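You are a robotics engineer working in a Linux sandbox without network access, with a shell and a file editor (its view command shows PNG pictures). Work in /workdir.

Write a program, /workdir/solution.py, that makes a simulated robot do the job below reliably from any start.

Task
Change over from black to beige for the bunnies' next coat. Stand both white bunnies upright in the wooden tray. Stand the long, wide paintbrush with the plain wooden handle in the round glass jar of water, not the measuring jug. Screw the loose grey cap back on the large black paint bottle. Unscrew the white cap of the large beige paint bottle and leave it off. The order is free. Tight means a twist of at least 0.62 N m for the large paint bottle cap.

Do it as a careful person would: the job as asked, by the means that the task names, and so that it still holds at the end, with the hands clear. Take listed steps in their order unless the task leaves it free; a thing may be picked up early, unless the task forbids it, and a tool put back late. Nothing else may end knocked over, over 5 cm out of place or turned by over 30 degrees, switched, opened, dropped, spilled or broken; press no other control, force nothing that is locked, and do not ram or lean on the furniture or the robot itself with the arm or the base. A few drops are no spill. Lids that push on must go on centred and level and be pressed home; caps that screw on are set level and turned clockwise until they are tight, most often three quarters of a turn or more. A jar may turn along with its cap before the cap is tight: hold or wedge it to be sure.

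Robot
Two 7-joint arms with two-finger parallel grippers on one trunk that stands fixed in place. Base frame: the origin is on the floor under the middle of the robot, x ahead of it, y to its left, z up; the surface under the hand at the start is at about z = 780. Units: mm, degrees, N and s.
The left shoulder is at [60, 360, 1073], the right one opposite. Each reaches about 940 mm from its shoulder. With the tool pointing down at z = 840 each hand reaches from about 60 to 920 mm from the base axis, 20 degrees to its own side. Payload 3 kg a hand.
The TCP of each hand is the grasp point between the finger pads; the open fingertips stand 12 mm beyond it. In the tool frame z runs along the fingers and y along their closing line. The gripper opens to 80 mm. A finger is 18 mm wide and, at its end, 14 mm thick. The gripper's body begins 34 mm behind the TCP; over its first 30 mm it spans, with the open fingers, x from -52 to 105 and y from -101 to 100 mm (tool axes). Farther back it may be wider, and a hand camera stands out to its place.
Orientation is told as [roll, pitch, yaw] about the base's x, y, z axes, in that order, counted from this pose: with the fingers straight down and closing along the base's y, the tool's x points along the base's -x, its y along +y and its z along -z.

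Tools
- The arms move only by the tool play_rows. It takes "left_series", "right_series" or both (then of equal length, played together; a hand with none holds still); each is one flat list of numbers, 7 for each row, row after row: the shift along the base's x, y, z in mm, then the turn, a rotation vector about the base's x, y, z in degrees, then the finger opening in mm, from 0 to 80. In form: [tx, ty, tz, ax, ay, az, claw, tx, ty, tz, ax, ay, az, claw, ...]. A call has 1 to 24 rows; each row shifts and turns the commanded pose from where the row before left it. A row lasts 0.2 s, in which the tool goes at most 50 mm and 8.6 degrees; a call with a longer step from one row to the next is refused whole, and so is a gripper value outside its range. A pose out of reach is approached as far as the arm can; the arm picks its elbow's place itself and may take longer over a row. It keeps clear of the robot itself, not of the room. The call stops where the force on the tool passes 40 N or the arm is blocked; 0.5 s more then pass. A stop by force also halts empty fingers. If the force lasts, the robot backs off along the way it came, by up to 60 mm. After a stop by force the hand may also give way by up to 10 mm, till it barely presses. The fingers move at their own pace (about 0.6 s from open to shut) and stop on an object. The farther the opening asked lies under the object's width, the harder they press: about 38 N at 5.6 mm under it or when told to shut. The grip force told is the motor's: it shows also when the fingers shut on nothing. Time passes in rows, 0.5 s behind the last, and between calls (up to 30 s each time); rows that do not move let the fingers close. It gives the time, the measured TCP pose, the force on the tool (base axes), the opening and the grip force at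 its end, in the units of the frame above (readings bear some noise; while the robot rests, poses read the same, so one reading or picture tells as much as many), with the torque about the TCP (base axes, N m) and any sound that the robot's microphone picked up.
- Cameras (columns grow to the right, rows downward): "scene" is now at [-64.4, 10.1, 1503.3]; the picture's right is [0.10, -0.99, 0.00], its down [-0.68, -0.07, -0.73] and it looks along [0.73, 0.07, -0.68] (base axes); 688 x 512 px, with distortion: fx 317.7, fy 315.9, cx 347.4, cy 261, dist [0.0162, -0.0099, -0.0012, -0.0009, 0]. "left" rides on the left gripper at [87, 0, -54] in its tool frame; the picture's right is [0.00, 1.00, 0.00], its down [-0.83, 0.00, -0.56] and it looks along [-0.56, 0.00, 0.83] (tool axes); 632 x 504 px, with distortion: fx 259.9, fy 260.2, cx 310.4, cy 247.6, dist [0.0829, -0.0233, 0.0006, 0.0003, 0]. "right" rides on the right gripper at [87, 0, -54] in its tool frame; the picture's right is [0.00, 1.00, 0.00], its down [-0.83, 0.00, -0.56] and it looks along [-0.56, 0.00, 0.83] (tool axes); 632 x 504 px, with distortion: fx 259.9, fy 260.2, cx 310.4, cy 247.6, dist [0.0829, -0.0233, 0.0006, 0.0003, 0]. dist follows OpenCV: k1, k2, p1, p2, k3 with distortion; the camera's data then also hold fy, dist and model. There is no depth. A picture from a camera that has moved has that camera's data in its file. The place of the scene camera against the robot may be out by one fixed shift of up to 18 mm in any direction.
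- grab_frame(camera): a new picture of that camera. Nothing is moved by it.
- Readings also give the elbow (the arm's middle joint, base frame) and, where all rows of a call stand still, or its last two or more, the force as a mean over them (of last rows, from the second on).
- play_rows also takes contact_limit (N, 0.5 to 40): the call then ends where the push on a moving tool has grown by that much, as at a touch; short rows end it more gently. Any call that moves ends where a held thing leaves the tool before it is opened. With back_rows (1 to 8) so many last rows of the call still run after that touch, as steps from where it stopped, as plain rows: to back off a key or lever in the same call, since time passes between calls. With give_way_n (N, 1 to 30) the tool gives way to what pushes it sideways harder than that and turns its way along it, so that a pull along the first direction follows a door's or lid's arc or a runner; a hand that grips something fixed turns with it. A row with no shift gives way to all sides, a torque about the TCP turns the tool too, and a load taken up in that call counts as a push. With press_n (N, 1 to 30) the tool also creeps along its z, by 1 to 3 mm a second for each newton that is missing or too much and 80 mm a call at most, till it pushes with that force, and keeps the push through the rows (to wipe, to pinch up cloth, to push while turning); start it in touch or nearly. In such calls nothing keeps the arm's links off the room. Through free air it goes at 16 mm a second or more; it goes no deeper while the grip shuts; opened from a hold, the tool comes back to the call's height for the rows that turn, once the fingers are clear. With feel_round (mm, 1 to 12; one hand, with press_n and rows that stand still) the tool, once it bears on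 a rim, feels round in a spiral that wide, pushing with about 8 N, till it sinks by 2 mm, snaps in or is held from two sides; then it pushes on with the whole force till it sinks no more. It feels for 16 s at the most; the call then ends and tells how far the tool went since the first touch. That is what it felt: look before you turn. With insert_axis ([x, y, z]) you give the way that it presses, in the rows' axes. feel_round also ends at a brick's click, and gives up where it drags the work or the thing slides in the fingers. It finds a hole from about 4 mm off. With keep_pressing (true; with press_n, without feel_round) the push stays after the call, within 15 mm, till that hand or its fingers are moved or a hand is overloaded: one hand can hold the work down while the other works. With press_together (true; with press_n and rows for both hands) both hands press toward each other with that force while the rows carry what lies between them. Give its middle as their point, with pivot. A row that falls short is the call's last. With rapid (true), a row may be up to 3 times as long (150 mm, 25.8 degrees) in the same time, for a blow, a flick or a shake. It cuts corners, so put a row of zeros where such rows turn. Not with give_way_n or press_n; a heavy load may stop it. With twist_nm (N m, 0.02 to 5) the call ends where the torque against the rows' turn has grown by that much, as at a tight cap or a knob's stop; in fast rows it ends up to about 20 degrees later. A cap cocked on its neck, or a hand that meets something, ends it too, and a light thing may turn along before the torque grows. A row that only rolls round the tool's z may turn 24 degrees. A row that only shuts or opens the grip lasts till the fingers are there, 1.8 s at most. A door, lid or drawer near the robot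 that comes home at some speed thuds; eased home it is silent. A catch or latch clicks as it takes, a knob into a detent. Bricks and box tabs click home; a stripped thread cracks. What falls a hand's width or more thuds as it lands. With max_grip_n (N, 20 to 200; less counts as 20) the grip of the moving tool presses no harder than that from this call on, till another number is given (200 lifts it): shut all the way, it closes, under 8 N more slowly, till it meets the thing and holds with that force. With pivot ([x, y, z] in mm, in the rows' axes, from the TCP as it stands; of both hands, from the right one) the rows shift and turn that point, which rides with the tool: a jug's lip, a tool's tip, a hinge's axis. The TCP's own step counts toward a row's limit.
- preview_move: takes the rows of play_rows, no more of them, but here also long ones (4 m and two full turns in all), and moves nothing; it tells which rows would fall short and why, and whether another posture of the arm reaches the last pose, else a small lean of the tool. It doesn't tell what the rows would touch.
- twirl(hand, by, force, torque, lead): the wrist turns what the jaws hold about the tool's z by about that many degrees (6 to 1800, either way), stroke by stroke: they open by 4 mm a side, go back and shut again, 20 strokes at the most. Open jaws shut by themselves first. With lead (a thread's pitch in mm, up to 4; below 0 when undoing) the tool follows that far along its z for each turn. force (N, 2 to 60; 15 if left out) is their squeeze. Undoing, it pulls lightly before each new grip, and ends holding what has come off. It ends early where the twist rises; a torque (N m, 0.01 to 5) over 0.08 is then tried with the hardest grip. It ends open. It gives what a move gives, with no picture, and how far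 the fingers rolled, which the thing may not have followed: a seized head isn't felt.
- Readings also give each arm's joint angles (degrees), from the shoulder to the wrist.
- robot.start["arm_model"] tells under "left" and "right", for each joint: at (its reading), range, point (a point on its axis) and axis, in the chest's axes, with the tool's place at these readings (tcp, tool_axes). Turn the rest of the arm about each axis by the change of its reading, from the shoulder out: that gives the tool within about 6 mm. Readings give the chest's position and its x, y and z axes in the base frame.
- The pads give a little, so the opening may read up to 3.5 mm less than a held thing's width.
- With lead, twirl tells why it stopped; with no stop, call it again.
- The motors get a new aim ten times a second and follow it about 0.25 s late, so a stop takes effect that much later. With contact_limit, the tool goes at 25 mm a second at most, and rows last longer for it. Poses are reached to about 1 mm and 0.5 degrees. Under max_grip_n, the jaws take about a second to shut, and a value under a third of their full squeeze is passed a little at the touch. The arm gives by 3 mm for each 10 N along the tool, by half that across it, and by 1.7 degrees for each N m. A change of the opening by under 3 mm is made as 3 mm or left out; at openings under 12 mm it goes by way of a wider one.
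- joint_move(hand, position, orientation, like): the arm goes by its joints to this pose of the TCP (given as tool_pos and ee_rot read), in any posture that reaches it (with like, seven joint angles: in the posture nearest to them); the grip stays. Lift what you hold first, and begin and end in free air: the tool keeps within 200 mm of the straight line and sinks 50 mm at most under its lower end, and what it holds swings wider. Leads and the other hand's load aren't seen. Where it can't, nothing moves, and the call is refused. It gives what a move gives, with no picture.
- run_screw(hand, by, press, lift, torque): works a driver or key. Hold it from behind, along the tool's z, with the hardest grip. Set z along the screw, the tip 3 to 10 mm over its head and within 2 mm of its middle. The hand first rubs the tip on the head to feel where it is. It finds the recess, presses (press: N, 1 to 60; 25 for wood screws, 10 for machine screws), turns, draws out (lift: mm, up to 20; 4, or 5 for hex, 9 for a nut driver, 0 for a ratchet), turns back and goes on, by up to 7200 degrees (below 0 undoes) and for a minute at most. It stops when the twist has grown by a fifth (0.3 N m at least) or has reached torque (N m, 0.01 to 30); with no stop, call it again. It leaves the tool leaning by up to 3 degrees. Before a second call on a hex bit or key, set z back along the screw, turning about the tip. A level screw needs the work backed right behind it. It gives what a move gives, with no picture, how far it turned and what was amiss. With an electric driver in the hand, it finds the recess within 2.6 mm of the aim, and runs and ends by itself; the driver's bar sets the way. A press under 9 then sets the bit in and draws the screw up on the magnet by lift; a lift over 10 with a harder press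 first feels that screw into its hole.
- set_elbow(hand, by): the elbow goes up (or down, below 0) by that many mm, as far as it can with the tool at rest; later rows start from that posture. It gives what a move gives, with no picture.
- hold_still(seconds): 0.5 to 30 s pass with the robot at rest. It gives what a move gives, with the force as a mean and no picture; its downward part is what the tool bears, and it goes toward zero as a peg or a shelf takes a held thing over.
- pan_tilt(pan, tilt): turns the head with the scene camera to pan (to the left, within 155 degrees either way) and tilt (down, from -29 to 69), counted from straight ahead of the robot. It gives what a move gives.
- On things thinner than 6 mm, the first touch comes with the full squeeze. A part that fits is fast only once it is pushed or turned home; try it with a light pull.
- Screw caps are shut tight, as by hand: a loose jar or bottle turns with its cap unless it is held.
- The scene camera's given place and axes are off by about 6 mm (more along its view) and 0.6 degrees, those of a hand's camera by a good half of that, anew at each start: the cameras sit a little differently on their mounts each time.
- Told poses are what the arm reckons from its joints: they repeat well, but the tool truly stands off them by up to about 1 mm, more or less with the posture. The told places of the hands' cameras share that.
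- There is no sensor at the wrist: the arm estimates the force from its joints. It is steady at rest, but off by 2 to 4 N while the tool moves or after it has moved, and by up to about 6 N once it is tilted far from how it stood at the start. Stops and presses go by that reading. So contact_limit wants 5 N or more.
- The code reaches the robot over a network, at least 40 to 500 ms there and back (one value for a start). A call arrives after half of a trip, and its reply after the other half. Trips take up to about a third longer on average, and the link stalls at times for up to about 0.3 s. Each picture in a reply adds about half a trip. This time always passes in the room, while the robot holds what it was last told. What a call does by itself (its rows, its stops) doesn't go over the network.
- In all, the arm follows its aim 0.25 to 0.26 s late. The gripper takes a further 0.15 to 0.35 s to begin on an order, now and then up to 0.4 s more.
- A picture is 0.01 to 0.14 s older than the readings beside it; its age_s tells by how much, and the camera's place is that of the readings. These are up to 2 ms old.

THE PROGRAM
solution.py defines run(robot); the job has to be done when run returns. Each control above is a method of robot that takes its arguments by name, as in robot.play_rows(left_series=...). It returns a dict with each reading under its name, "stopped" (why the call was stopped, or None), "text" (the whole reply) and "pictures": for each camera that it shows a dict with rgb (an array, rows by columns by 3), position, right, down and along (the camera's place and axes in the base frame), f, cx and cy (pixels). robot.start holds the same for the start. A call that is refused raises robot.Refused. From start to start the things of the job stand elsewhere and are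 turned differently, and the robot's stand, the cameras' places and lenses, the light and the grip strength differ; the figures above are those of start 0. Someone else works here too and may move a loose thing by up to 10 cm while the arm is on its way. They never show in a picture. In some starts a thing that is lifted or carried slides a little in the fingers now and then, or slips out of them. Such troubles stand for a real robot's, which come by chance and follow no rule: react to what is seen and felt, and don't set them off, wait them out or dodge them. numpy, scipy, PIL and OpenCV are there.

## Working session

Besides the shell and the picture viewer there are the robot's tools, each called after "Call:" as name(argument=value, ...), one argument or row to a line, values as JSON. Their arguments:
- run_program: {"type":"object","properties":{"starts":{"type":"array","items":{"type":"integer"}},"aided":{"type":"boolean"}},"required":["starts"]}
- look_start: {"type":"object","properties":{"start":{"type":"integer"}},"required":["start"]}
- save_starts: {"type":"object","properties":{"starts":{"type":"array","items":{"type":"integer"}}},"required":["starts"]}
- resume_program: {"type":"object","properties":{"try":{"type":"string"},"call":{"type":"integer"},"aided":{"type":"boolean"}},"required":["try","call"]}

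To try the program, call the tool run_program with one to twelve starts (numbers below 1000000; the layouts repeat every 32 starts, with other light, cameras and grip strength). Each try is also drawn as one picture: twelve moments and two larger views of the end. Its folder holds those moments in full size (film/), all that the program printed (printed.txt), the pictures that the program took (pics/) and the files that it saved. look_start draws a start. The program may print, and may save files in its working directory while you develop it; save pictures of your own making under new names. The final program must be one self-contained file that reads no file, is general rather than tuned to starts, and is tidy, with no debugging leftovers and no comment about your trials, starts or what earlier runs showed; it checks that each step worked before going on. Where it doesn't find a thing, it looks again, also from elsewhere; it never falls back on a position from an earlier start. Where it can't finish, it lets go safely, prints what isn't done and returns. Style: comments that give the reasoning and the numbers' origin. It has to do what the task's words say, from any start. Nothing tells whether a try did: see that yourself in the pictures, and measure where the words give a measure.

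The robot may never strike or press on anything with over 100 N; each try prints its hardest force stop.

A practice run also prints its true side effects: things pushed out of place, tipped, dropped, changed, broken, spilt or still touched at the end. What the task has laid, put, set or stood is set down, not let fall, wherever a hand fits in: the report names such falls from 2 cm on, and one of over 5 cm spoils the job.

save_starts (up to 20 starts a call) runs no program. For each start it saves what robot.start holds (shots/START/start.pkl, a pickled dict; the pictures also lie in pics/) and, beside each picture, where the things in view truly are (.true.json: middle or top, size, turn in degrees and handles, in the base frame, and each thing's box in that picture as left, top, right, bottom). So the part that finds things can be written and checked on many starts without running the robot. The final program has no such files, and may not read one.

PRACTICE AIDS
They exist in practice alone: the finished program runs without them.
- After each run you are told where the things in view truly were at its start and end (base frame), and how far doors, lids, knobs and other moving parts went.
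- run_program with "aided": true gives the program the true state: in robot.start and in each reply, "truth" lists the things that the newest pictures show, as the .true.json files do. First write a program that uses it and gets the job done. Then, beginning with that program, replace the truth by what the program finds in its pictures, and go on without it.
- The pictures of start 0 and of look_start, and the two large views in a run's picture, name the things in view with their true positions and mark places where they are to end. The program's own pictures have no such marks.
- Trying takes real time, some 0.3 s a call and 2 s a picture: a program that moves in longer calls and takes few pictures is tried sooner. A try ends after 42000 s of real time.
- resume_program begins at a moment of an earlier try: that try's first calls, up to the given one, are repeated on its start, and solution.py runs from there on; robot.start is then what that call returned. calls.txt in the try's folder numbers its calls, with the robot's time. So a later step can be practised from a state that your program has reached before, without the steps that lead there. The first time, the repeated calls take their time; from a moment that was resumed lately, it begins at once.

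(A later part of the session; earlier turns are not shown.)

```bash
cd /workdir && cat src/p2.py
```

```text
# --------------------------------------------------------------------- shapes
# Sizes were measured in rectified close views. A shape's origin is under its middle.

def ring(radius, z, count=12):
    return radius * heading(np.arange(count) * 360 / count) + z * UP


def strokes(corners, pitch=4.0):
    """Points along a polyline, and the step from each to the next."""
    points, steps = [], []
    for a, b in zip(np.array(corners, float), np.array(corners[1:], float)):
        count = int(np.ceil(np.linalg.norm(b - a) / pitch))
        points.append(a + (np.arange(count)[:, None] + 0.5) / count * (b - a))
        steps.append(np.tile((b - a) / count, (count, 1)))
    return np.vstack(points), np.vstack(steps)


class Shape:
    """What a kind of thing looks like and how much room it takes.

    probes: (material, points, bulge, weight). The material shows (or, with a weight
        below nought, does not show) that far from the points towards the camera.
    balls: rows of x, y, z, radius that together fill the thing's top side.
    """
    rests = [np.eye(4)]     # the ways it can lie on the bench
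    yaws = [0]              # the turns about the vertical that look different
    pitch = 5               # grid pitch of the search by colour
    turned_probes = False   # whether the search by colour has to try the yaws too
    reach = 14              # how far from a spot of the right colour the outline may lie
    hue = 0                 # see View.edges
    play = 3.5              # how far two sightings of it may differ if it has not moved

    def __init__(self, probes, balls, least):
        self.probes, self.balls, self.least = probes, np.array(balls, float), least

    def outline(self, eye):
        """Points on the edges that show from the eye, and a step along the edge at each."""
        raise NotImplementedError


class Round(Shape):
    """A thing with a vertical axis: whole rings, rings whose near half shows, and a wall."""
    reach = 32      # there are no yaws to try, so a wide search is cheap

    def __init__(self, whole, near, wall, probes, least):
        self.whole, self.near, self.wall = whole, near, wall
        radius, _, top = wall
        level = max(top, *(z for _, z in whole)) - 11
        middles = np.vstack([ring(radius - 11, level), ring(radius / 4, level, 3)])
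        super().__init__(probes, np.insert(middles, 3, 11, axis=1), least)

    def outline(self, eye):
        lines = []
        for radius, z in self.whole:
            lines.append(strokes(radius * heading(np.linspace(0, 360, 37)) + z * UP, 99))
        radius, foot, top = self.wall
        reach = np.linalg.norm(eye[:2])
        if reach > radius + 5:
            half = np.degrees(np.arccos(radius / reach))
            rim = heading(azimuth(eye) + np.linspace(-half, half, 15))
            lines += [strokes(r * rim + z * UP, 99) for r, z in self.near]
            lines += [strokes([radius * u + foot * UP, radius * u + top * UP]) for u in rim[[0, -1]]]
        return [np.vstack(part) for part in zip(*lines)]


class Tray(Shape):
    FLOOR = 5
    yaws, pitch, turned_probes = np.arange(0, 180, 6), 10, True
    play = 10       # its rim is rounded and so has no sharp outline

    def __init__(self):
        self.rim = self.frame(145, 70, 20, 6)
        super().__init__(
            [("bamboo", self.frame(130, 55, 10, 40)[0], 0, 1),
             ("bamboo", self.frame(158, 83, 15, 40)[0], 0, -1)],
            [(*point, 6) for point in self.frame(145, 70, 16, 5)[0]]
            + [(x, 0, self.FLOOR - 70, 70) for x in range(-80, 81, 20)], least=(0.35, 0.5))

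    @staticmethod
    def frame(x, y, z, pitch):
        return strokes([(x, y, z), (-x, y, z), (-x, -y, z), (x, -y, z), (x, y, z)], pitch)

    def outline(self, eye):
        return self.rim


class Brush(Shape):
    """x runs towards the bristles: pale handle to 70, ferrule to 107, pale bristles."""
    TIP, AXIS = 130, 5.5
    yaws, pitch, turned_probes = np.arange(0, 360, 3), 4, True
    play = 12       # along its length there is little to go by

    def __init__(self, placing=np.eye(4), least=(0.6, 0.45)):
        line, steps = strokes([(-128, 0, 3), (self.TIP, 0, 7)], 5)
        self.radii = np.interp(line[:, 0], [-128, -60, 20, 100, 130], [2.5, 4.8, 6.5, 6.5, 7])
        self.line, self.steps, self.placing = apply(placing, line), steps @ placing[:3, :3].T, placing
        probes = [("pine", grid([-110, -90, -45, -25, -5, 15, 55], [0], [self.AXIS]), 0.75),
                  ("pine", grid([114, 123], [0], [self.AXIS]), 0.25),
                  ("pine", grid([-145, 82, 97, 145], [0], [self.AXIS]), -0.8),
                  ("white", grid([-70, 0, 70], [-20, 20], [0]), 0.4),
                  ("pine", grid([-70, 0, 70], [-20, 20], [0]), -0.7)]
        super().__init__([(material, apply(placing, at), 0, weight) for material, at, weight in probes],
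                         np.c_[self.line, self.radii], least)

    @classmethod
    def standing(cls, tip, slope):
        """Its pose with the tip at a place and the handle rising at that slope."""
        return pose(tip, turn(y=slope)) @ pose([-cls.TIP, 0, -cls.AXIS])

    def outline(self, eye):
        aside = unit(np.cross(self.steps, eye - self.line)) * self.radii[:, None]
        lines = [(self.line + aside, self.steps), (self.line - aside, self.steps)]
        lines += [strokes(apply(self.placing, [(x, -7, 8), (x, 7, 8)]), 3) for x in (71, 107, self.TIP)]
        return [np.vstack(part) for part in zip(*lines)]


class Bunny(Shape):
    """A bunny as ellipsoids; x runs from its nose to its tail."""
    PARTS = np.array([  # middle, half axes, rotation vector
        [5.8, 0, 11.2, 20.4, 17.3, 17.2, 0, -10, 0],        # body
        [-12.7, 0, 31.3, 14.9, 13.6, 11.6, 0, -20, 0],      # head
        [-1.1, -3.5, 47.3, 6.4, 3.7, 12.7, -3, 1, 4],       # upright ear
        [3.2, 4.1, 41.8, 6, 3.9, 10, -10, 31, -15],         # bent ear
        [7.6, 0.3, 45.2, 5.9, 8.9, 3.8, -11, 28, 26],
        [-9.4, 12.2, 4.9, 10.1, 4.8, 5.6, 0, -8, -5],       # feet
        [-9.4, -12.2, 4.9, 10.1, 4.8, 5.6, 0, -8, 5],
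        [24.4, 0, 14.8, 4.9, 5.6, 4.8, 0, 0, 0]])           # tail
    # The directions that point down where that model lies stably: on its base, on
    # either side and on its face.
    DOWNS = [(0, 0, -1), (0.1, 0.97, 0.21), (0.1, -0.96, 0.26), (-0.95, 0, -0.31)]
    yaws, reach = np.arange(0, 360, 15), 20
    hue = 10        # plaster is as light as the bench, but a little yellower

    def __init__(self):
        self.middles = self.PARTS[:, :3]
        self.forms = np.array([turn(*part[6:]) * part[3:6] for part in self.PARTS])
        self.inverses = np.linalg.inv(self.forms)
        self.rests = [np.eye(4)]
        for down in unit(self.DOWNS[1:]):
            axes = turn(*lean_of(-down)).T
            depth = np.max(self.middles @ down + np.linalg.norm(down @ self.forms, axis=1))
            self.rests.append(pose([*-(axes @ [0, 0, 25])[:2], depth], axes))
        super().__init__(
            [("plaster", ring(7, 20, 5), 0, 1), ("plaster", ring(52, 10), 0, -1),
             ("teal", grid([0], [0], range(40, 80, 5)), 18, -2)],     # the band on a white bottle
            np.c_[self.middles, self.PARTS[:, 3:6].max(1)], least=(0.15, 0.42))

    def outline(self, eye):
        # In the space where an ellipsoid is the unit ball its outline is a great circle.
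        sight = unit(np.einsum("kij,kj->ki", self.inverses, eye - self.middles))
        a = unit(np.cross(sight, [0.3, 0.5, 0.1]))
        b = np.cross(sight, a)
        part = np.repeat(np.arange(len(a)), np.round(self.PARTS[:, 3:6].sum(1) * 0.7).astype(int))
        pitch = 2 * np.pi / np.bincount(part)[part, None]
        angle = np.cumsum(pitch, 0)
        cos, sin, forms = np.cos(angle), np.sin(angle), self.forms[part]
        points = self.middles[part] + np.einsum("nij,nj->ni", forms, cos * a[part] + sin * b[part])
        steps = pitch * np.einsum("nij,nj->ni", forms, cos * b[part] - sin * a[part])
        local = np.einsum("kij,nkj->nki", self.inverses, points[:, None] - self.middles)
        nearest = local + np.maximum(0, -(local * sight).sum(2))[..., None] * sight
        shows = (np.linalg.norm(nearest, axis=2).min(1) > 0.999) & (points[:, 2] > 0)
        return points[shows], steps[shows]


def cap_shape(material):
    around = ("shade", ring(27, 0), 0, 1) if material == "white" else (material, ring(42, 24), 0, -0.7)
    return Round(whole=[(24.5, 22)], near=[(26.5, 0)], wall=(26, 2, 21), least=(0.4, 0.55),
                 probes=[(material, ring(13, 24, 8), 0, 1), around])


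def bottle_shape(paint, cap=None):
    """A large bottle: the paint's colour on the label, a teal band above it, a mouth or a cap."""
    other, mouth = ("beige", "black") if paint == "black" else ("black", "brown")
    label = grid([0], [0], [40, 60, 80])
    probes = [(paint, label, 25, 0.4), (other, label, 25, -0.4), (paint, ring(50, 50), 0, -0.5),
              ("teal", grid([0], [0], [104, 114]), 25, 0.4),
              (cap or mouth, ring(9, 150 if cap else 143, 6), 0, 0.4)]
    return Round(whole=[(24, 150)] if cap else [(17.5, 143)], near=[(25.5, 99), (25.5, 119)],
                 wall=(25.5, 10, 147 if cap else 122), probes=probes, least=(0.35, 0.6))


BUNNY, TRAY, BRUSH = Bunny(), Tray(), Brush()
WET_BRUSH = Brush(Brush.standing([33, 0, 8], 56), least=(0.25, 0.6))    # as it rests in the jar
GREY_CAP, WHITE_CAP = cap_shape("grey"), cap_shape("white")
BLACK_OPEN, BLACK_CAPPED = bottle_shape("black"), bottle_shape("black", "grey")
BEIGE_OPEN, BEIGE_CAPPED = bottle_shape("beige"), bottle_shape("beige", "white")
# The jar shows both sides of its lip, the water's edge and its foot.
JAR = Round(whole=[(38, 96), (34, 93), (37.5, 44)], near=[(40.5, 4)], wall=(40.5, 10, 80),
            probes=[("water", ring(18, 44, 8), 0, 1), ("water", ring(60, 44), 0, -0.7)],
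            least=(0.15, 0.6))


# ------------------------------------------------------------- finding things

def colour_scores(probes, views, place, shifts):
    """How well the colours fit a shape at the place, moved by each of the shifts."""
    score = np.zeros(len(shifts))
    for material, points, bulge, weight in probes:
        sums = np.zeros((len(shifts), 2))
        for view in views:
            towards = unit((view.eye - place[:3, 3] - shifts) * [1, 1, 0]) * bulge
            pixels = view.pixels(apply(place, points), shifts + towards)
            sums += sample(view.like(material), pixels).mean(1)
        score += weight * sums[:, 0] / np.maximum(sums[:, 1], 0.6)
    return score


def edge_scores(shape, views, place, shifts):
    """Mean strength of the edges that run along a shape's outline, for each shift."""
    total, seen, most = np.zeros(len(shifts)), np.zeros(len(shifts)), 1e-9
    for view in views:
        points, steps = shape.outline(apply(np.linalg.inv(place), view.eye))
        at, ahead = view.pixels(apply(place, np.vstack([points, points + steps / 4]))).reshape(2, -1, 2)
        shows = sample(view.clear, at[None])[0]
        if shows.mean() < 0.3:
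            continue
        dx, dy = (ahead - at).T
        length = np.hypot(dx, dy) + 1e-6
        field = sample(view.edges(shape.hue), view.pixels(apply(place, points), shifts))
        total -= field[..., 0] @ ((dx * dx - dy * dy) / length) + field[..., 1] @ (2 * dx * dy / length)
        seen += field[..., 2] @ length
        most = max(most, 0.7 * length[shows > 0].mean() * len(length))
    return total / np.maximum(seen, most)


class Sighting:
    """A shape at a place: its spot on the bench, its yaw and the way that it lies."""

    def __init__(self, shape, spot, yaw=0.0, rest=0, colour=0.0, edges=0.0):
        self.shape, self.spot, self.yaw, self.rest = shape, np.array(spot, float), yaw, rest
        self.colour, self.edges = colour, edges

    @property
    def footing(self):
        return pose(self.spot, turn(z=self.yaw))

    @property
    def pose(self):
        return self.footing @ self.shape.rests[self.rest]

    @property
    def balls(self):
        return np.c_[apply(self.pose, self.shape.balls[:, :3]), self.shape.balls[:, 3]]

    @property
    def score(self):
        return self.colour + self.edges

    @property
    def sure(self):
        return self.colour > self.shape.least[0] and self.edges > self.shape.least[1]

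    def gap(self, other):
        return np.linalg.norm((self.spot - other.spot)[:2])


def best_near(guess, views, reach, pitch, yaws, rests):
    """The best match on a grid round a guess, over the given yaws and ways to lie."""
    steps = np.arange(-reach, reach + pitch / 2, pitch)
    shifts, shape, best, colours = grid(steps, steps, [0]), guess.shape, None, None
    for yaw, rest in product(yaws, rests):
        trial = Sighting(shape, guess.spot, yaw, rest)
        if colours is None or shape.turned_probes:
            colours = colour_scores(shape.probes, views, trial.footing, shifts)
        edges = edge_scores(shape, views, trial.pose, shifts)
        # Colour tells roughly where the thing is; the edges tell exactly.
        merit = edges + colours * (1 if shape.turned_probes else 0.3)
        i = merit.argmax()
        if best is None or merit[i] > best[0]:
            best = merit[i], Sighting(shape, guess.spot + shifts[i], yaw, rest, colours[i], edges[i])
    return best[1]


def polish(guess, views, reach=4.0):
    """Close in on the best match near a guess, to a quarter of a millimetre."""
    yaws = guess.shape.yaws
    swing = (yaws[1] - yaws[0]) / 3 if len(yaws) > 1 else 0
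    for reach, pitch in ((reach, 1), (1.5, 0.5), (0.5, 0.25)):
        turns = sorted({guess.yaw + swing * pitch * k for k in range(-2, 3)})
        guess = best_near(guess, views, reach, pitch, turns, [guess.rest])
    return guess


def search(shape, views, spots, floor, count=8):
    """Sightings of a shape, best first. Colour picks a few of the spots; edges judge them."""
    spots = np.c_[spots, floor(spots)]
    if shape.turned_probes:
        material, points = shape.probes[0][:2]
        middle = [(material, points.mean(0, keepdims=True) * UP, 0, 1)]
        spots = spots[colour_scores(middle, views, pose(), spots) > 0.25]
    if not len(spots):
        return []
    yaws = shape.yaws if shape.turned_probes else [0]
    scores = np.array([colour_scores(shape.probes, views, pose(axes=turn(z=yaw)), spots)
                       for yaw in yaws])
    found = []
    for _ in range(count):
        k, i = np.unravel_index(scores.argmax(), scores.shape)
        if scores[k, i] < 0.6 * shape.least[0]:
            break
        scores[:, np.linalg.norm(spots - spots[i], axis=1) < 30] = 0
        turns = yaws[k] + (yaws[1] - yaws[0]) * np.linspace(-2, 2, 13) if len(yaws) > 1 else shape.yaws
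        guess = Sighting(shape, spots[i])
        guesses = [best_near(guess, views, shape.reach, 2, turns, [rest])
                   for rest in range(len(shape.rests))]
        best = max((polish(guess, views) for guess in guesses), key=lambda s: s.edges)
        scores[:, np.linalg.norm(spots - best.spot, axis=1) < 30] = 0
        if best.colour < shape.least[0] / 2:
            continue        # the outline has run off to something else
        if all(best.gap(other) > 30 or best.score > other.score for other in found):
            found = [other for other in found if best.gap(other) > 30] + [best]
    return sorted(found, key=lambda s: -s.score)


# ------------------------------------------------------------------ the bench

CELL, CORNER, CELLS = 3.0, np.array([100.0, -900.0]), (300, 630)    # the map's grid
CLUTTER_HEIGHT = 38     # that of the paint cups, which stand nearest to the work


def cell_of(points):
    """Map indices of points, as a pair of arrays."""
    index = np.round((np.asarray(points)[..., :2] - CORNER) / CELL).astype(int)
    return tuple(np.moveaxis(np.clip(index, 0, np.subtract(CELLS, 1)), -1, 0))


def disc(radius):
    return cv2.getStructuringElement(cv2.MORPH_ELLIPSE, (2 * round(radius / CELL) + 1,) * 2)


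def height_map(things):
    """Heights above the bench of things that are given as balls."""
    heights = np.zeros(CELLS, np.float32)
    balls = [ball for thing in things for ball in thing.balls]
    for x, y, z, radius in sorted(balls, key=lambda ball: ball[2] + ball[3]):
        row, column = np.round(([x, y] - CORNER) / CELL * 16).astype(int).tolist()
        cv2.circle(heights, (column, row), round(radius / CELL * 16), z + radius - TABLE, -1, shift=4)
    return heights


class Bench:
    """Where the bench top is and where it is bare, from views that look down on it."""

    def __init__(self, views):
        points = np.c_[CORNER + CELL * grid(*map(range, CELLS)), np.full(np.prod(CELLS), TABLE)]
        # One view of bare bench settles it: in the others something tall may be in the way.
        self.bare = np.max([sample(view.bare, view.pixels(points).reshape(*CELLS, 2))
                            for view in views], 0)
        closed = cv2.morphologyEx(cv2.erode(self.bare, disc(6)), cv2.MORPH_DILATE, disc(6))
        _, labels, stats, _ = cv2.connectedComponentsWithStats(closed)
        largest = np.uint8(labels == 1 + stats[1:, cv2.CC_STAT_AREA].argmax())
        top = cv2.fillConvexPoly(0 * largest, cv2.convexHull(cv2.findNonZero(largest)), 1)
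        self.inset = cv2.distanceTransform(top, cv2.DIST_L2, 5) * CELL      # from the edge
        self.front = CORNER[0] + CELL * top.any(1).argmax()
        self.clutter = np.zeros(CELLS, np.float32)

    def spots(self, pitch, around=None, reach=125):
        """Grid points on the bench, all of them or those near a place."""
        if around is None:
            spots = CORNER + grid(*(np.arange(0, CELL * n, pitch) for n in CELLS))
        else:
            steps = np.arange(-reach, reach + 1, pitch)
            spots = around[:2] + grid(steps, steps)
        return spots[self.inset[cell_of(spots)] > 12]

    def note_clutter(self, known):
        """Take what is neither bare, a known thing, nor a mere line for other things' places."""
        explained = cv2.dilate(np.uint8(height_map(known) > 0), disc(24))
        rest = np.uint8((self.bare == 0) & (self.inset > 0) & (explained == 0))
        self.clutter = np.float32(CLUTTER_HEIGHT) * cv2.dilate(cv2.erode(rest, disc(15)), disc(12))


class Room:
    """Tells how far a hand stays from what stands on the bench."""
    GAPS = (3, 6, 9, 12, 18, 24)

    def __init__(self, heights):
        grown = [cv2.dilate(heights, disc(gap)) for gap in self.GAPS]
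        # Fingertips have to go almost down to the bench or to the tray's floor.
        self.tops = [TABLE + high + np.where(high > Tray.FLOOR + 1, gap, 1)
                     for gap, high in zip(self.GAPS, grown)]

    def gaps(self, tools, points):
        """The widest of GAPS, or nought, that points of the tool frame keep at each tool pose."""
        places = points @ tools[:, :3, :3].transpose(0, 2, 1) + tools[:, None, :3, 3]
        cells = cell_of(places)
        return np.max([gap * (places[..., 2] >= top[cells]).all(1)
                       for gap, top in zip(self.GAPS, self.tops)], 0)
```

```bash
cd /workdir && cat src/p3.py src/p4.py
```

```text
# ----------------------------------------------------------------------- arms

def block(*spans):
    """Points that fill a box, at most 14 mm apart."""
    return grid(*(np.linspace(a, b, int(np.ceil(abs(b - a) / 14)) + 1) for a, b in spans))


def hand_points(opening):
    """Points that fill a hand, in its tool frame. Sizes are from pictures of the other hand."""
    parts = [block((-18, 18), (-104, 104), (-34, -62)),         # palm
             block((-25, 25), (-104, 104), (-76, -145))[::3],
             block((-44, 44), (-44, 44), (-107, -250))[::4],    # wrist
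             block((-52, -30), (-15, 15), (-44, -80)),          # box on the back
             block((30, 97), (-12, 12), (-46, -80)),            # camera and its bracket
             block((108, 108), (-12, 12), (-63, -80))]
    for z, thickness in ((12, 14), (0, 15), (-12, 19), (-24, 24)):
        finger = block((-9, 9), (opening / 2, opening / 2 + thickness), (z, z))
        parts += [finger, finger * [1, -1, 1]]
    return np.vstack(parts)


class Chain:
    """An arm's kinematics, for many postures at once."""

    def __init__(self, model, chest):
        self.at, (self.low, self.high) = np.array(model["at"]), np.transpose(model["range"])
        self.low[2], self.high[2] = -60, 60     # keeps the elbow up and away from the other arm
        self.points, self.axes = np.add(model["point"], chest), unit(model["axis"])
        self.tcp, self.tool_axes = np.add(model["tcp"], chest), np.transpose(model["tool_axes"])

    def forward(self, angles):
        """The TCP, the tool's axes, and each joint's place and axis."""
        turned, shift, points, axes = np.eye(3)[None], np.zeros((len(angles), 3)), [], []
        for point, axis, change in zip(self.points, self.axes, (angles - self.at).T):
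            points.append(turned @ point + shift)
            turned = turned @ Rotation.from_rotvec(np.outer(change, axis), degrees=True).as_matrix()
            axes.append(turned @ axis)
            shift = points[-1] - turned @ point
        return turned @ self.tcp + shift, turned @ self.tool_axes, np.stack(points, 1), np.stack(axes, 1)

    def links(self, angles):
        """Points along the middle of the forearm and the wrist, for each posture."""
        tcp, _, joints, _ = self.forward(angles)
        return np.concatenate([np.linspace(joints[:, 3], joints[:, 5], 8, axis=1),
                               np.linspace(joints[:, 6], (joints[:, 6] + tcp) / 2, 2, axis=1)], 1)

    def solve(self, tools, angles):
        """Postures for the tool poses, and the degrees left to the nearest joint limit."""
        middle, half = (self.high + self.low) / 2, (self.high - self.low) / 2
        for left in range(30, 0, -1):
            tcp, tool_axes, points, axes = self.forward(angles)
            twist = Rotation.from_matrix(tools[:, :3, :3] @ tool_axes.transpose(0, 2, 1))
            error = np.c_[(tools[:, :3, 3] - tcp) / 300, twist.as_rotvec()]     # 300 mm to a radian
            effects = np.concatenate([np.cross(axes, tcp[:, None] - points) / 300, axes], 2)
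            jacobian = effects.transpose(0, 2, 1)
            # The spare joint is used to ease away from the limits, but not in the last steps.
            ease = -0.3 * ((angles - middle) / half)[..., None] ** 5 * (left > 6)
            step = (effects @ np.linalg.solve(jacobian @ effects + 1e-3 * np.eye(6),
                                              error[..., None] - jacobian @ ease) + ease)[..., 0]
            step /= np.maximum(1, np.abs(step).max(1, keepdims=True) / 0.4)
            angles = np.clip(angles + np.degrees(step), self.low, self.high)
        reached = np.linalg.norm(error, axis=1) < 0.01
        return angles, (half - np.abs(angles - middle)).min(1) * reached


class Load:
    """A thing in the fingers: its pose in the tool frame, and the tool pose it was taken at."""

    def __init__(self, thing, tool, width, opening):
        self.shape, self.origin, self.width, self.opening = thing.shape, tool, width, opening
        self.pose = np.linalg.inv(tool) @ thing.pose

    @property
    def hulls(self):
        """A cloud of points round each of its balls, in the tool frame."""
        ways = unit(grid(*[[-1, 0, 1]] * 3))
        return [apply(self.pose, ball[:3] + ball[3] * ways) for ball in self.shape.balls]


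class Arm:
    """One arm. Every move is reckoned from the measured pose, so errors do not add up."""

    def __init__(self, robot, name):
        self.robot, self.name, self.readings = robot, name, robot.start
        self.side = 1 if name == "left" else -1
        self.chain = Chain(robot.start["arm_model"][name], robot.start["chest position"])
        self.shoulder = self.chain.points[0]
        self.parking = upright_tool([400, 500 * self.side], 1060, 0)
        self.mount, self.claw, self.load = MOUNT, OPEN, None
        self.failed = []        # tool poses that it did not get to

    def read(self, key):
        return np.array(self.readings[f"{self.name}_{key}"], float)

    @property
    def pose(self):
        axes = Rotation.from_euler("xyz", self.read("ee_rot"), degrees=True).as_matrix()
        return pose(self.read("tool_pos"), axes @ DOWN)

    @property
    def points(self):
        """The hand and its load, in the tool frame."""
        return np.vstack([hand_points(self.read("opening")), *(self.load.hulls if self.load else [])])

    @property
    def balls(self):
        """The hand and the forearm as an obstacle to the other arm."""
        hand, links = apply(self.pose, self.points), self.chain.links(self.read("joint angles")[None])[0]
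        return [(*point, 8) for point in hand] + [(*point, 60) for point in links[:-1]]

    def coordinates(self, tool):
        """Place, lean and yaw of a pose; the yaw is unwrapped to what the last joint allows."""
        lean = lean_of(-tool[:3, 2])
        yaw = azimuth(turn(*lean).T @ -tool[:3, 0])
        middle = azimuth(tool[:3, 3] - self.shoulder) - 45 * self.side      # of its travel
        return np.r_[tool[:3, 3], lean, middle + (yaw - middle + 180) % 360 - 180]

    def postures(self, tools):
        """Postures with the elbow up and their joint travel left, which is nought if out of reach."""
        seeds = []
        for tool in tools:
            way = azimuth(tool[:3, 3] - self.shoulder)
            seeds.append([-self.side * way, 20, 0, 110, 0, 80,
                          self.side * (self.coordinates(tool)[6] - way)])
        angles, margins = self.chain.solve(tools, np.array(seeds))
        # The last joint turns 164 degrees either way from -45; more would take a swung elbow.
        return angles, np.clip(164 - np.abs(np.array(seeds)[:, 6] + 45), 0, margins)

    def path(self, start, goal, step):
        """Poses from start to goal, at most step mm and 7 degrees apart (a row allows 8.6)."""
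        a, b = self.coordinates(start), self.coordinates(goal)
        count = max(1, np.linalg.norm((b - a)[:3]) / step, np.linalg.norm((b - a)[3:]) / 7)
        return np.array([pose(at[:3], turn(*at[3:6]) @ turn(z=at[6]) @ DOWN)
                         for at in np.linspace(a, b, int(np.ceil(count)) + 1)])

    def play(self, rows, **limits):
        """Play rows of shift and turn; returns why they were stopped, or None."""
        for first in range(0, len(rows), 24):
            series = [float(value) for row in rows[first:first + 24] for value in (*row, self.claw)]
            self.readings = self.robot.play_rows(**{f"{self.name}_series": series}, **limits)
            if self.readings["stopped"]:
                break
        opening = self.read("opening")
        if self.load and opening < 3:
            self.load = None
            raise Trouble(f"the load slipped out of the {self.name} hand")
        if self.load and opening < self.load.width - 5:
            self.load.width = opening
            raise Trouble(f"the load slid half out of the {self.name} hand")
        return self.readings["stopped"]

    def feel(self, goal, step, **limits):
        """Move towards a pose; returns why the move was stopped, or None."""
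        path = self.path(self.pose, goal, step)
        rows = [[*(b - a)[:3, 3], *turn_between(a, b)] for a, b in zip(path, path[1:])]
        return self.play(rows + [[0] * 6] * 2, **limits)       # two still rows to settle

    def move(self, goal, step=40, **limits):
        """Move to a pose through what ought to be free air."""
        stopped = self.feel(goal, step, **limits)
        if not stopped and np.linalg.norm((self.pose - goal)[:3, 3]) > 1.5:
            stopped = self.feel(goal, step, **limits)       # rows carry over an earlier push
        off = np.linalg.norm((self.pose - goal)[:3, 3]), np.linalg.norm(turn_between(self.pose, goal))
        if stopped or off[0] > 6 or off[1] > 4:
            self.failed.append(goal)
            raise Trouble(f"the {self.name} hand did not get to its goal: {stopped or 'it fell short'}")

    def grip(self, opening):
        """Open or shut the fingers; returns the opening that they get to."""
        self.claw, self.load = opening, None
        self.play([[0] * 6] * 4)
        return float(self.read("opening"))

    def twist(self, degrees, count, sink=0, **limits):
        """Sink, turn about the vertical, and return how far it went and why it was stopped."""
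        before, rows = self.pose, np.zeros((count, 6))
        rows[0, 2], rows[:, 5] = -sink, degrees / count
        stopped = self.play(rows, **limits)
        return turn_between(before, self.pose)[2], stopped

    def swing(self, goal, like):
        """Go to a pose by the joints, in the posture nearest to the given one."""
        angles = Rotation.from_matrix(goal[:3, :3] @ DOWN).as_euler("xyz", degrees=True)
        self.readings = self.robot.joint_move(hand=self.name, position=goal[:3, 3].tolist(),
                                              orientation=angles.tolist(), like=like.tolist())

    def straighten(self):
        """Bring the spare joint back, for under rows it drifts from move to move.

        In stages of 22 degrees the tool strays by no more than 5 mm meanwhile.
        """
        tool, now = self.pose, self.read("joint angles")
        best, margin = self.postures(tool[None])
        off = np.abs(best - now).max()
        if off > 15 and margin[0]:
            with suppress(self.robot.Refused):      # the arm then goes on as it is
                for like in np.linspace(now, best[0], int(np.ceil(off / 22)) + 1)[1:]:
                    self.swing(tool, like)

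    def snap(self):
        picture = self.robot.grab_frame(camera=self.name)["pictures"][self.name]
        return View(picture, self.pose, float(self.read("opening")), self.mount,
                    self.load.hulls if self.load else ())


# ------------------------------------------------------------------- planning

HOVER = 55          # a hand comes in and leaves along its fingers for this far
STROKE = 72         # degrees of one turn of the wrist: 24 slow rows
CAP_GRIP = 924      # TCP height for turning a cap, which spans 907 to 931 when it is on
BACK = pose([0, 0, -HOVER])


class Grasp:
    """A tool pose in a thing's own frame.

    The fingers come in at the given opening and should then shut to about the width.
    The cost is in the points that merits() gives.
    """

    def __init__(self, tool, opening, width, cost):
        self.pose, self.opening, self.width, self.cost = tool, opening, width, cost


def bunny_grasps(bunny):
    """Upright: across the head, with the palm just over the ears, or else from nose to tail.

    Lying: round the body, along the axis that it has to be turned about, or else any
    way that gets it out of a corner. Where room is short, the fingers open less.
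    """
    ways = []       # tool pose, width and cost
    for facing in (DOWN, turn(z=180) @ DOWN):
        if bunny.rest:
            rest = BUNNY.rests[bunny.rest]
            axis = np.abs(rest[2, :2]).argmin()
            middle, yaw = apply(rest, [2, 0, 21]), azimuth(rest[:, axis]) + 90
            middle[2] = max(middle[2], 18)
            for lean in range(-60, 61, 5):
                tool = pose(middle, turn(z=yaw) @ turn(y=lean) @ facing)
                ways.append((np.linalg.inv(rest) @ tool, (54, 34)[axis], 0))
            for twist, lean, higher in product(range(-75, 91, 15), (-15, 0, 15), (2, 7)):
                tool = pose(middle + higher * UP, turn(z=yaw + twist) @ turn(y=lean) @ facing)
                ways.append((np.linalg.inv(rest) @ tool, 48, 10 + higher + abs(twist) / 6))
            continue
        for twist, lean, roll in product((-24, -12, 0, 12, 24), range(-30, 31, 15), (-15, 0, 15)):
            tool = pose([-12, 0, 29], turn(z=twist) @ turn(y=lean) @ turn(x=roll) @ facing)
            ways.append((tool, 26, abs(twist) / 6 + abs(lean) / 6 + abs(roll) / 3))
        for lean in range(-30, 31, 15):
            ways.append((pose([1, 0, 28], turn(z=90) @ turn(y=lean) @ facing), 54, 18 + abs(lean) / 6))
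    return [Grasp(tool, min(OPEN, width + slack), width, cost + extra)
            for tool, width, cost in ways for slack, extra in ((30, 0), (14, 10))]


def cap_grasps(_):
    """Round the wall, with the fingertips 4 mm above the lower rim."""
    return [Grasp(pose([0, 0, 16 + abs(lean) / 15], turn(z=yaw) @ turn(y=lean) @ DOWN), 72, 51, abs(lean) / 2)
            for yaw, lean in product(range(0, 360, 12), range(-30, 31, 15))]


def brush_grasps(_):
    """On the handle, best 165 mm from the tip and so well out of the jar, the camera to its end."""
    return [Grasp(pose([Brush.TIP - reach, 0, 13.5 + abs(lean) / 10], turn(y=lean) @ DOWN), 36, 9,
                  abs(reach - 165) / 6 + abs(lean) / 3)
            for reach, lean in product(range(65, 246, 10), range(-30, 31, 15))]


def holding_pose(bottle, way):
    """A hand round a bottle's waist, coming from that azimuth with its camera underneath.

    At this height and 20 degrees of dip the camera clears the bench and the palm
    clears the other hand's fingers by about 10 mm each. The TCP stays 5 mm short
    of the axis to keep the palm off the bottle.
    """
    axes = turn(z=way + 180) @ turn(y=-70) @ DOWN
    return pose(bottle.spot + 5 * heading(way) + 93 * UP, axes)


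def tray_places(tray, others):
    """Upright poses on the tray's floor, best off its middle so that two bunnies fit."""
    places = []
    for along, across in product((-90, -60, -30, 30, 60, 90), (-16, 0, 16)):
        spot = apply(tray.pose, [along, across, Tray.FLOOR])
        if all(np.linalg.norm((spot - other.spot)[:2]) > 75 for other in others):
            cost = abs(abs(along) - 60) / 10 + abs(across) / 4
            places += [(pose(spot, turn(z=yaw)), cost) for yaw in range(0, 360, 30)]
    return places


def jar_places(jar):
    """Poses of the brush in the jar, its tip at the foot of the wall.

    It comes to rest on the far lip 34 degrees from the vertical; a little steeper
    keeps it off the lip until it is let go.
    """
    return [(pose(jar.spot, turn(z=way)) @ Brush.standing([26, 0, 8], slope), (66 - slope) / 2)
            for way, slope in product(range(0, 360, 10), (60, 66))]


def spare_places(thing, bench, room, arms):
    """Poses for a thing on bare bench, the nearer to where it is now the better.

    The front of the bench is preferred: farther back lies paper, which looks bare
    but is dragged along by opening fingers.
    """
    spots = np.insert(bench.spots(25), 2, TABLE, axis=1)
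    bare = (bench.inset > 60) & (cv2.erode(bench.bare, disc(36)) > 0)
    roomy = room.gaps(np.array([pose(at) for at in spots]), ring(40, 2)) > 12
    spots = spots[bare[cell_of(spots)] & roomy]
    costs = np.linalg.norm(spots - thing.spot, axis=1) / 25 + 20 * (spots[:, 0] > bench.front + 215)
    chosen = []
    for i in np.argsort(costs):
        if len(chosen) < 24 and all(np.linalg.norm(spots[i] - spots[k]) > 45 for k in chosen):
            chosen.append(i)
    footings = [(pose(spots[i], turn(z=yaw)), costs[i]) for i in chosen for yaw in range(0, 360, 30)]
    if thing.rest:
        return righting_places(thing, footings, room, arms)
    under = thing.shape.balls[:, :3] * [1, 1, 0] + 9 * UP
    gaps = room.gaps(np.array([place for place, _ in footings]), under)
    return [(place, cost) for (place, cost), gap in zip(footings, gaps)
            if gap > 12 and bench.inset[cell_of(apply(place, under))].min() > 20]


def righting_places(bunny, footings, room, arms):
    """Poses for a lying bunny on the footings.

    It has to turn by more than the hand can lean without touching the bench, so it
    is set down up to 25 degrees short of upright: it rocks onto its base from 34.
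    Failing that it is laid where a hand can lean far over its ears to take it anew.
    """
    hinge, rest = unit(np.cross(bunny.pose[2, :3], UP)), BUNNY.rests[bunny.rest]
    places = [(footing @ pose(17 * np.sin(np.radians(tilt)) * UP, turn(*tilt * hinge)), cost + tilt / 2)
              for footing, cost in footings for tilt in (15, 20, 25)]
    lying = np.array([footing for footing, _ in footings]) @ rest
    leaning = [grasp.pose for grasp in bunny_grasps(bunny) if not grasp.cost
               and abs(lean_of(-(rest @ grasp.pose)[:3, 2]) @ rest[:3, :3] @ hinge - 50) < 2.5]
    onward = np.max([merits(arm, lying @ tool, OPEN, room) for arm in arms for tool in leaning], 0)
    return places + [(place, cost + 30 - max(merit, -60))
                     for place, (_, cost), merit in zip(lying, footings, onward)]


def merits(arm, tools, opening, room):
    """Points for each tool pose: for room round the hand on its way in, and for joint travel left.

    A pose that touches something or is nearly out of reach gets minus infinity;
    one with all the room that counts gets nought.
    """
    hand = hand_points(opening)
    gaps, merit = room.gaps(tools, np.vstack([hand, apply(BACK, hand)])), np.full(len(tools), -np.inf)
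    free = np.flatnonzero(gaps)
    if len(free):
        aloft = tools[free] @ BACK
        aloft[:, 2, 3] = 1010       # where the hand passes above the bottles
        margins = np.minimum(arm.postures(tools[free])[1], arm.postures(aloft)[1] + 5)
        points = 96 / Room.GAPS[-1] - 96 / gaps[free] + np.minimum(margins - 25, 0) / 2
        merit[free] = np.where(margins > 8, points, -np.inf)
    for failed in arm.failed:
        merit -= 15 * (np.linalg.norm((tools - failed)[:, :3] * [150, 150, 1, 1], axis=(1, 2)) < 70)
    return merit - np.maximum(0, -arm.side * tools[:, 1, 3]) / 15      # each arm to its own side


def best_place(arm, places, held, opening, room):
    """The best of places (poses and costs) for a thing held so: its merit and the tool pose."""
    tools = np.array([place for place, _ in places]) @ np.linalg.inv(held)
    merit = merits(arm, tools, opening, room) - [cost for _, cost in places]
    return merit.max(), tools[merit.argmax()]


def ranked_grasps(arms, thing, grasps, room):
    """The merit, arm and grasp of each way to pick a thing up, best first."""
    ranked = []
    for arm, opening in product(arms, {grasp.opening for grasp in grasps}):
        alike = [grasp for grasp in grasps if grasp.opening == opening]
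        found = merits(arm, thing.pose @ np.array([grasp.pose for grasp in alike]), opening, room)
        ranked += [(merit - grasp.cost, arm, grasp) for merit, grasp in zip(found, alike)]
    return sorted(ranked, key=lambda entry: -entry[0])


def best_grasp(ranked, places, room):
    """The merit, arm and grasp that do best at both ends of a transfer."""
    best, good = (-np.inf, None, None), 0
    cheapest = min((cost for _, cost in places), default=np.inf)
    for merit, arm, grasp in ranked[:80]:
        if merit - cheapest <= best[0] + 2 or good == 12:
            break
        placing = best_place(arm, places, np.linalg.inv(grasp.pose), grasp.opening, room)[0]
        good += placing > -15
        if merit + placing > best[0]:
            best = merit + placing, arm, grasp
    return best


def best_hold(arms, bottle, cap, room):
    """The arm that holds a bottle, the arm that turns its cap, and the holder's azimuth.

    If the cap lies on the bench, the turner has to fetch it past the holder.
    """
    best, choice = -np.inf, None
    for holder, turner in (arms, arms[::-1]):
        ways = holder.side * np.arange(15, 181, 7.5)
        holding = np.array([holding_pose(bottle, way) for way in ways])
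        turning = [np.array([upright_tool(bottle.spot, CAP_GRIP, way + end) for way in ways])
                   for end in (-STROKE / 2, STROKE / 2)]
        merit = np.min([merits(holder, holding, OPEN, room)]
                       + [merits(turner, tools, OPEN, room) for tools in turning], 0)
        merit -= np.abs(np.abs(ways) - 85) / 8      # straight from the side is the easiest way in
        links = holder.chain.links(holder.postures(holding)[0])
        if cap:
            turning.append(upright_tool(cap.spot, 800, azimuth(cap.spot - turner.shoulder))[None])
            near = [np.linalg.norm((apply(tool, hand_points(OPEN)) - cap.spot)[:, :2], axis=1).min()
                    for tool in holding]
            merit -= np.maximum(0, np.subtract(150, near)) / 3
        for tools in turning:
            others = turner.chain.links(turner.postures(tools)[0])
            between = np.linalg.norm(links[:, :, None] - others[:, None], axis=3).min((1, 2))
            merit -= np.maximum(0, 170 - between) / 2       # links are some 120 mm thick
        if merit.max() > best:
            best, choice = merit.max(), (holder, turner, ways[merit.argmax()])
    if choice is None:
        raise Trouble("there is no room to hold the bottle")
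    return choice
```

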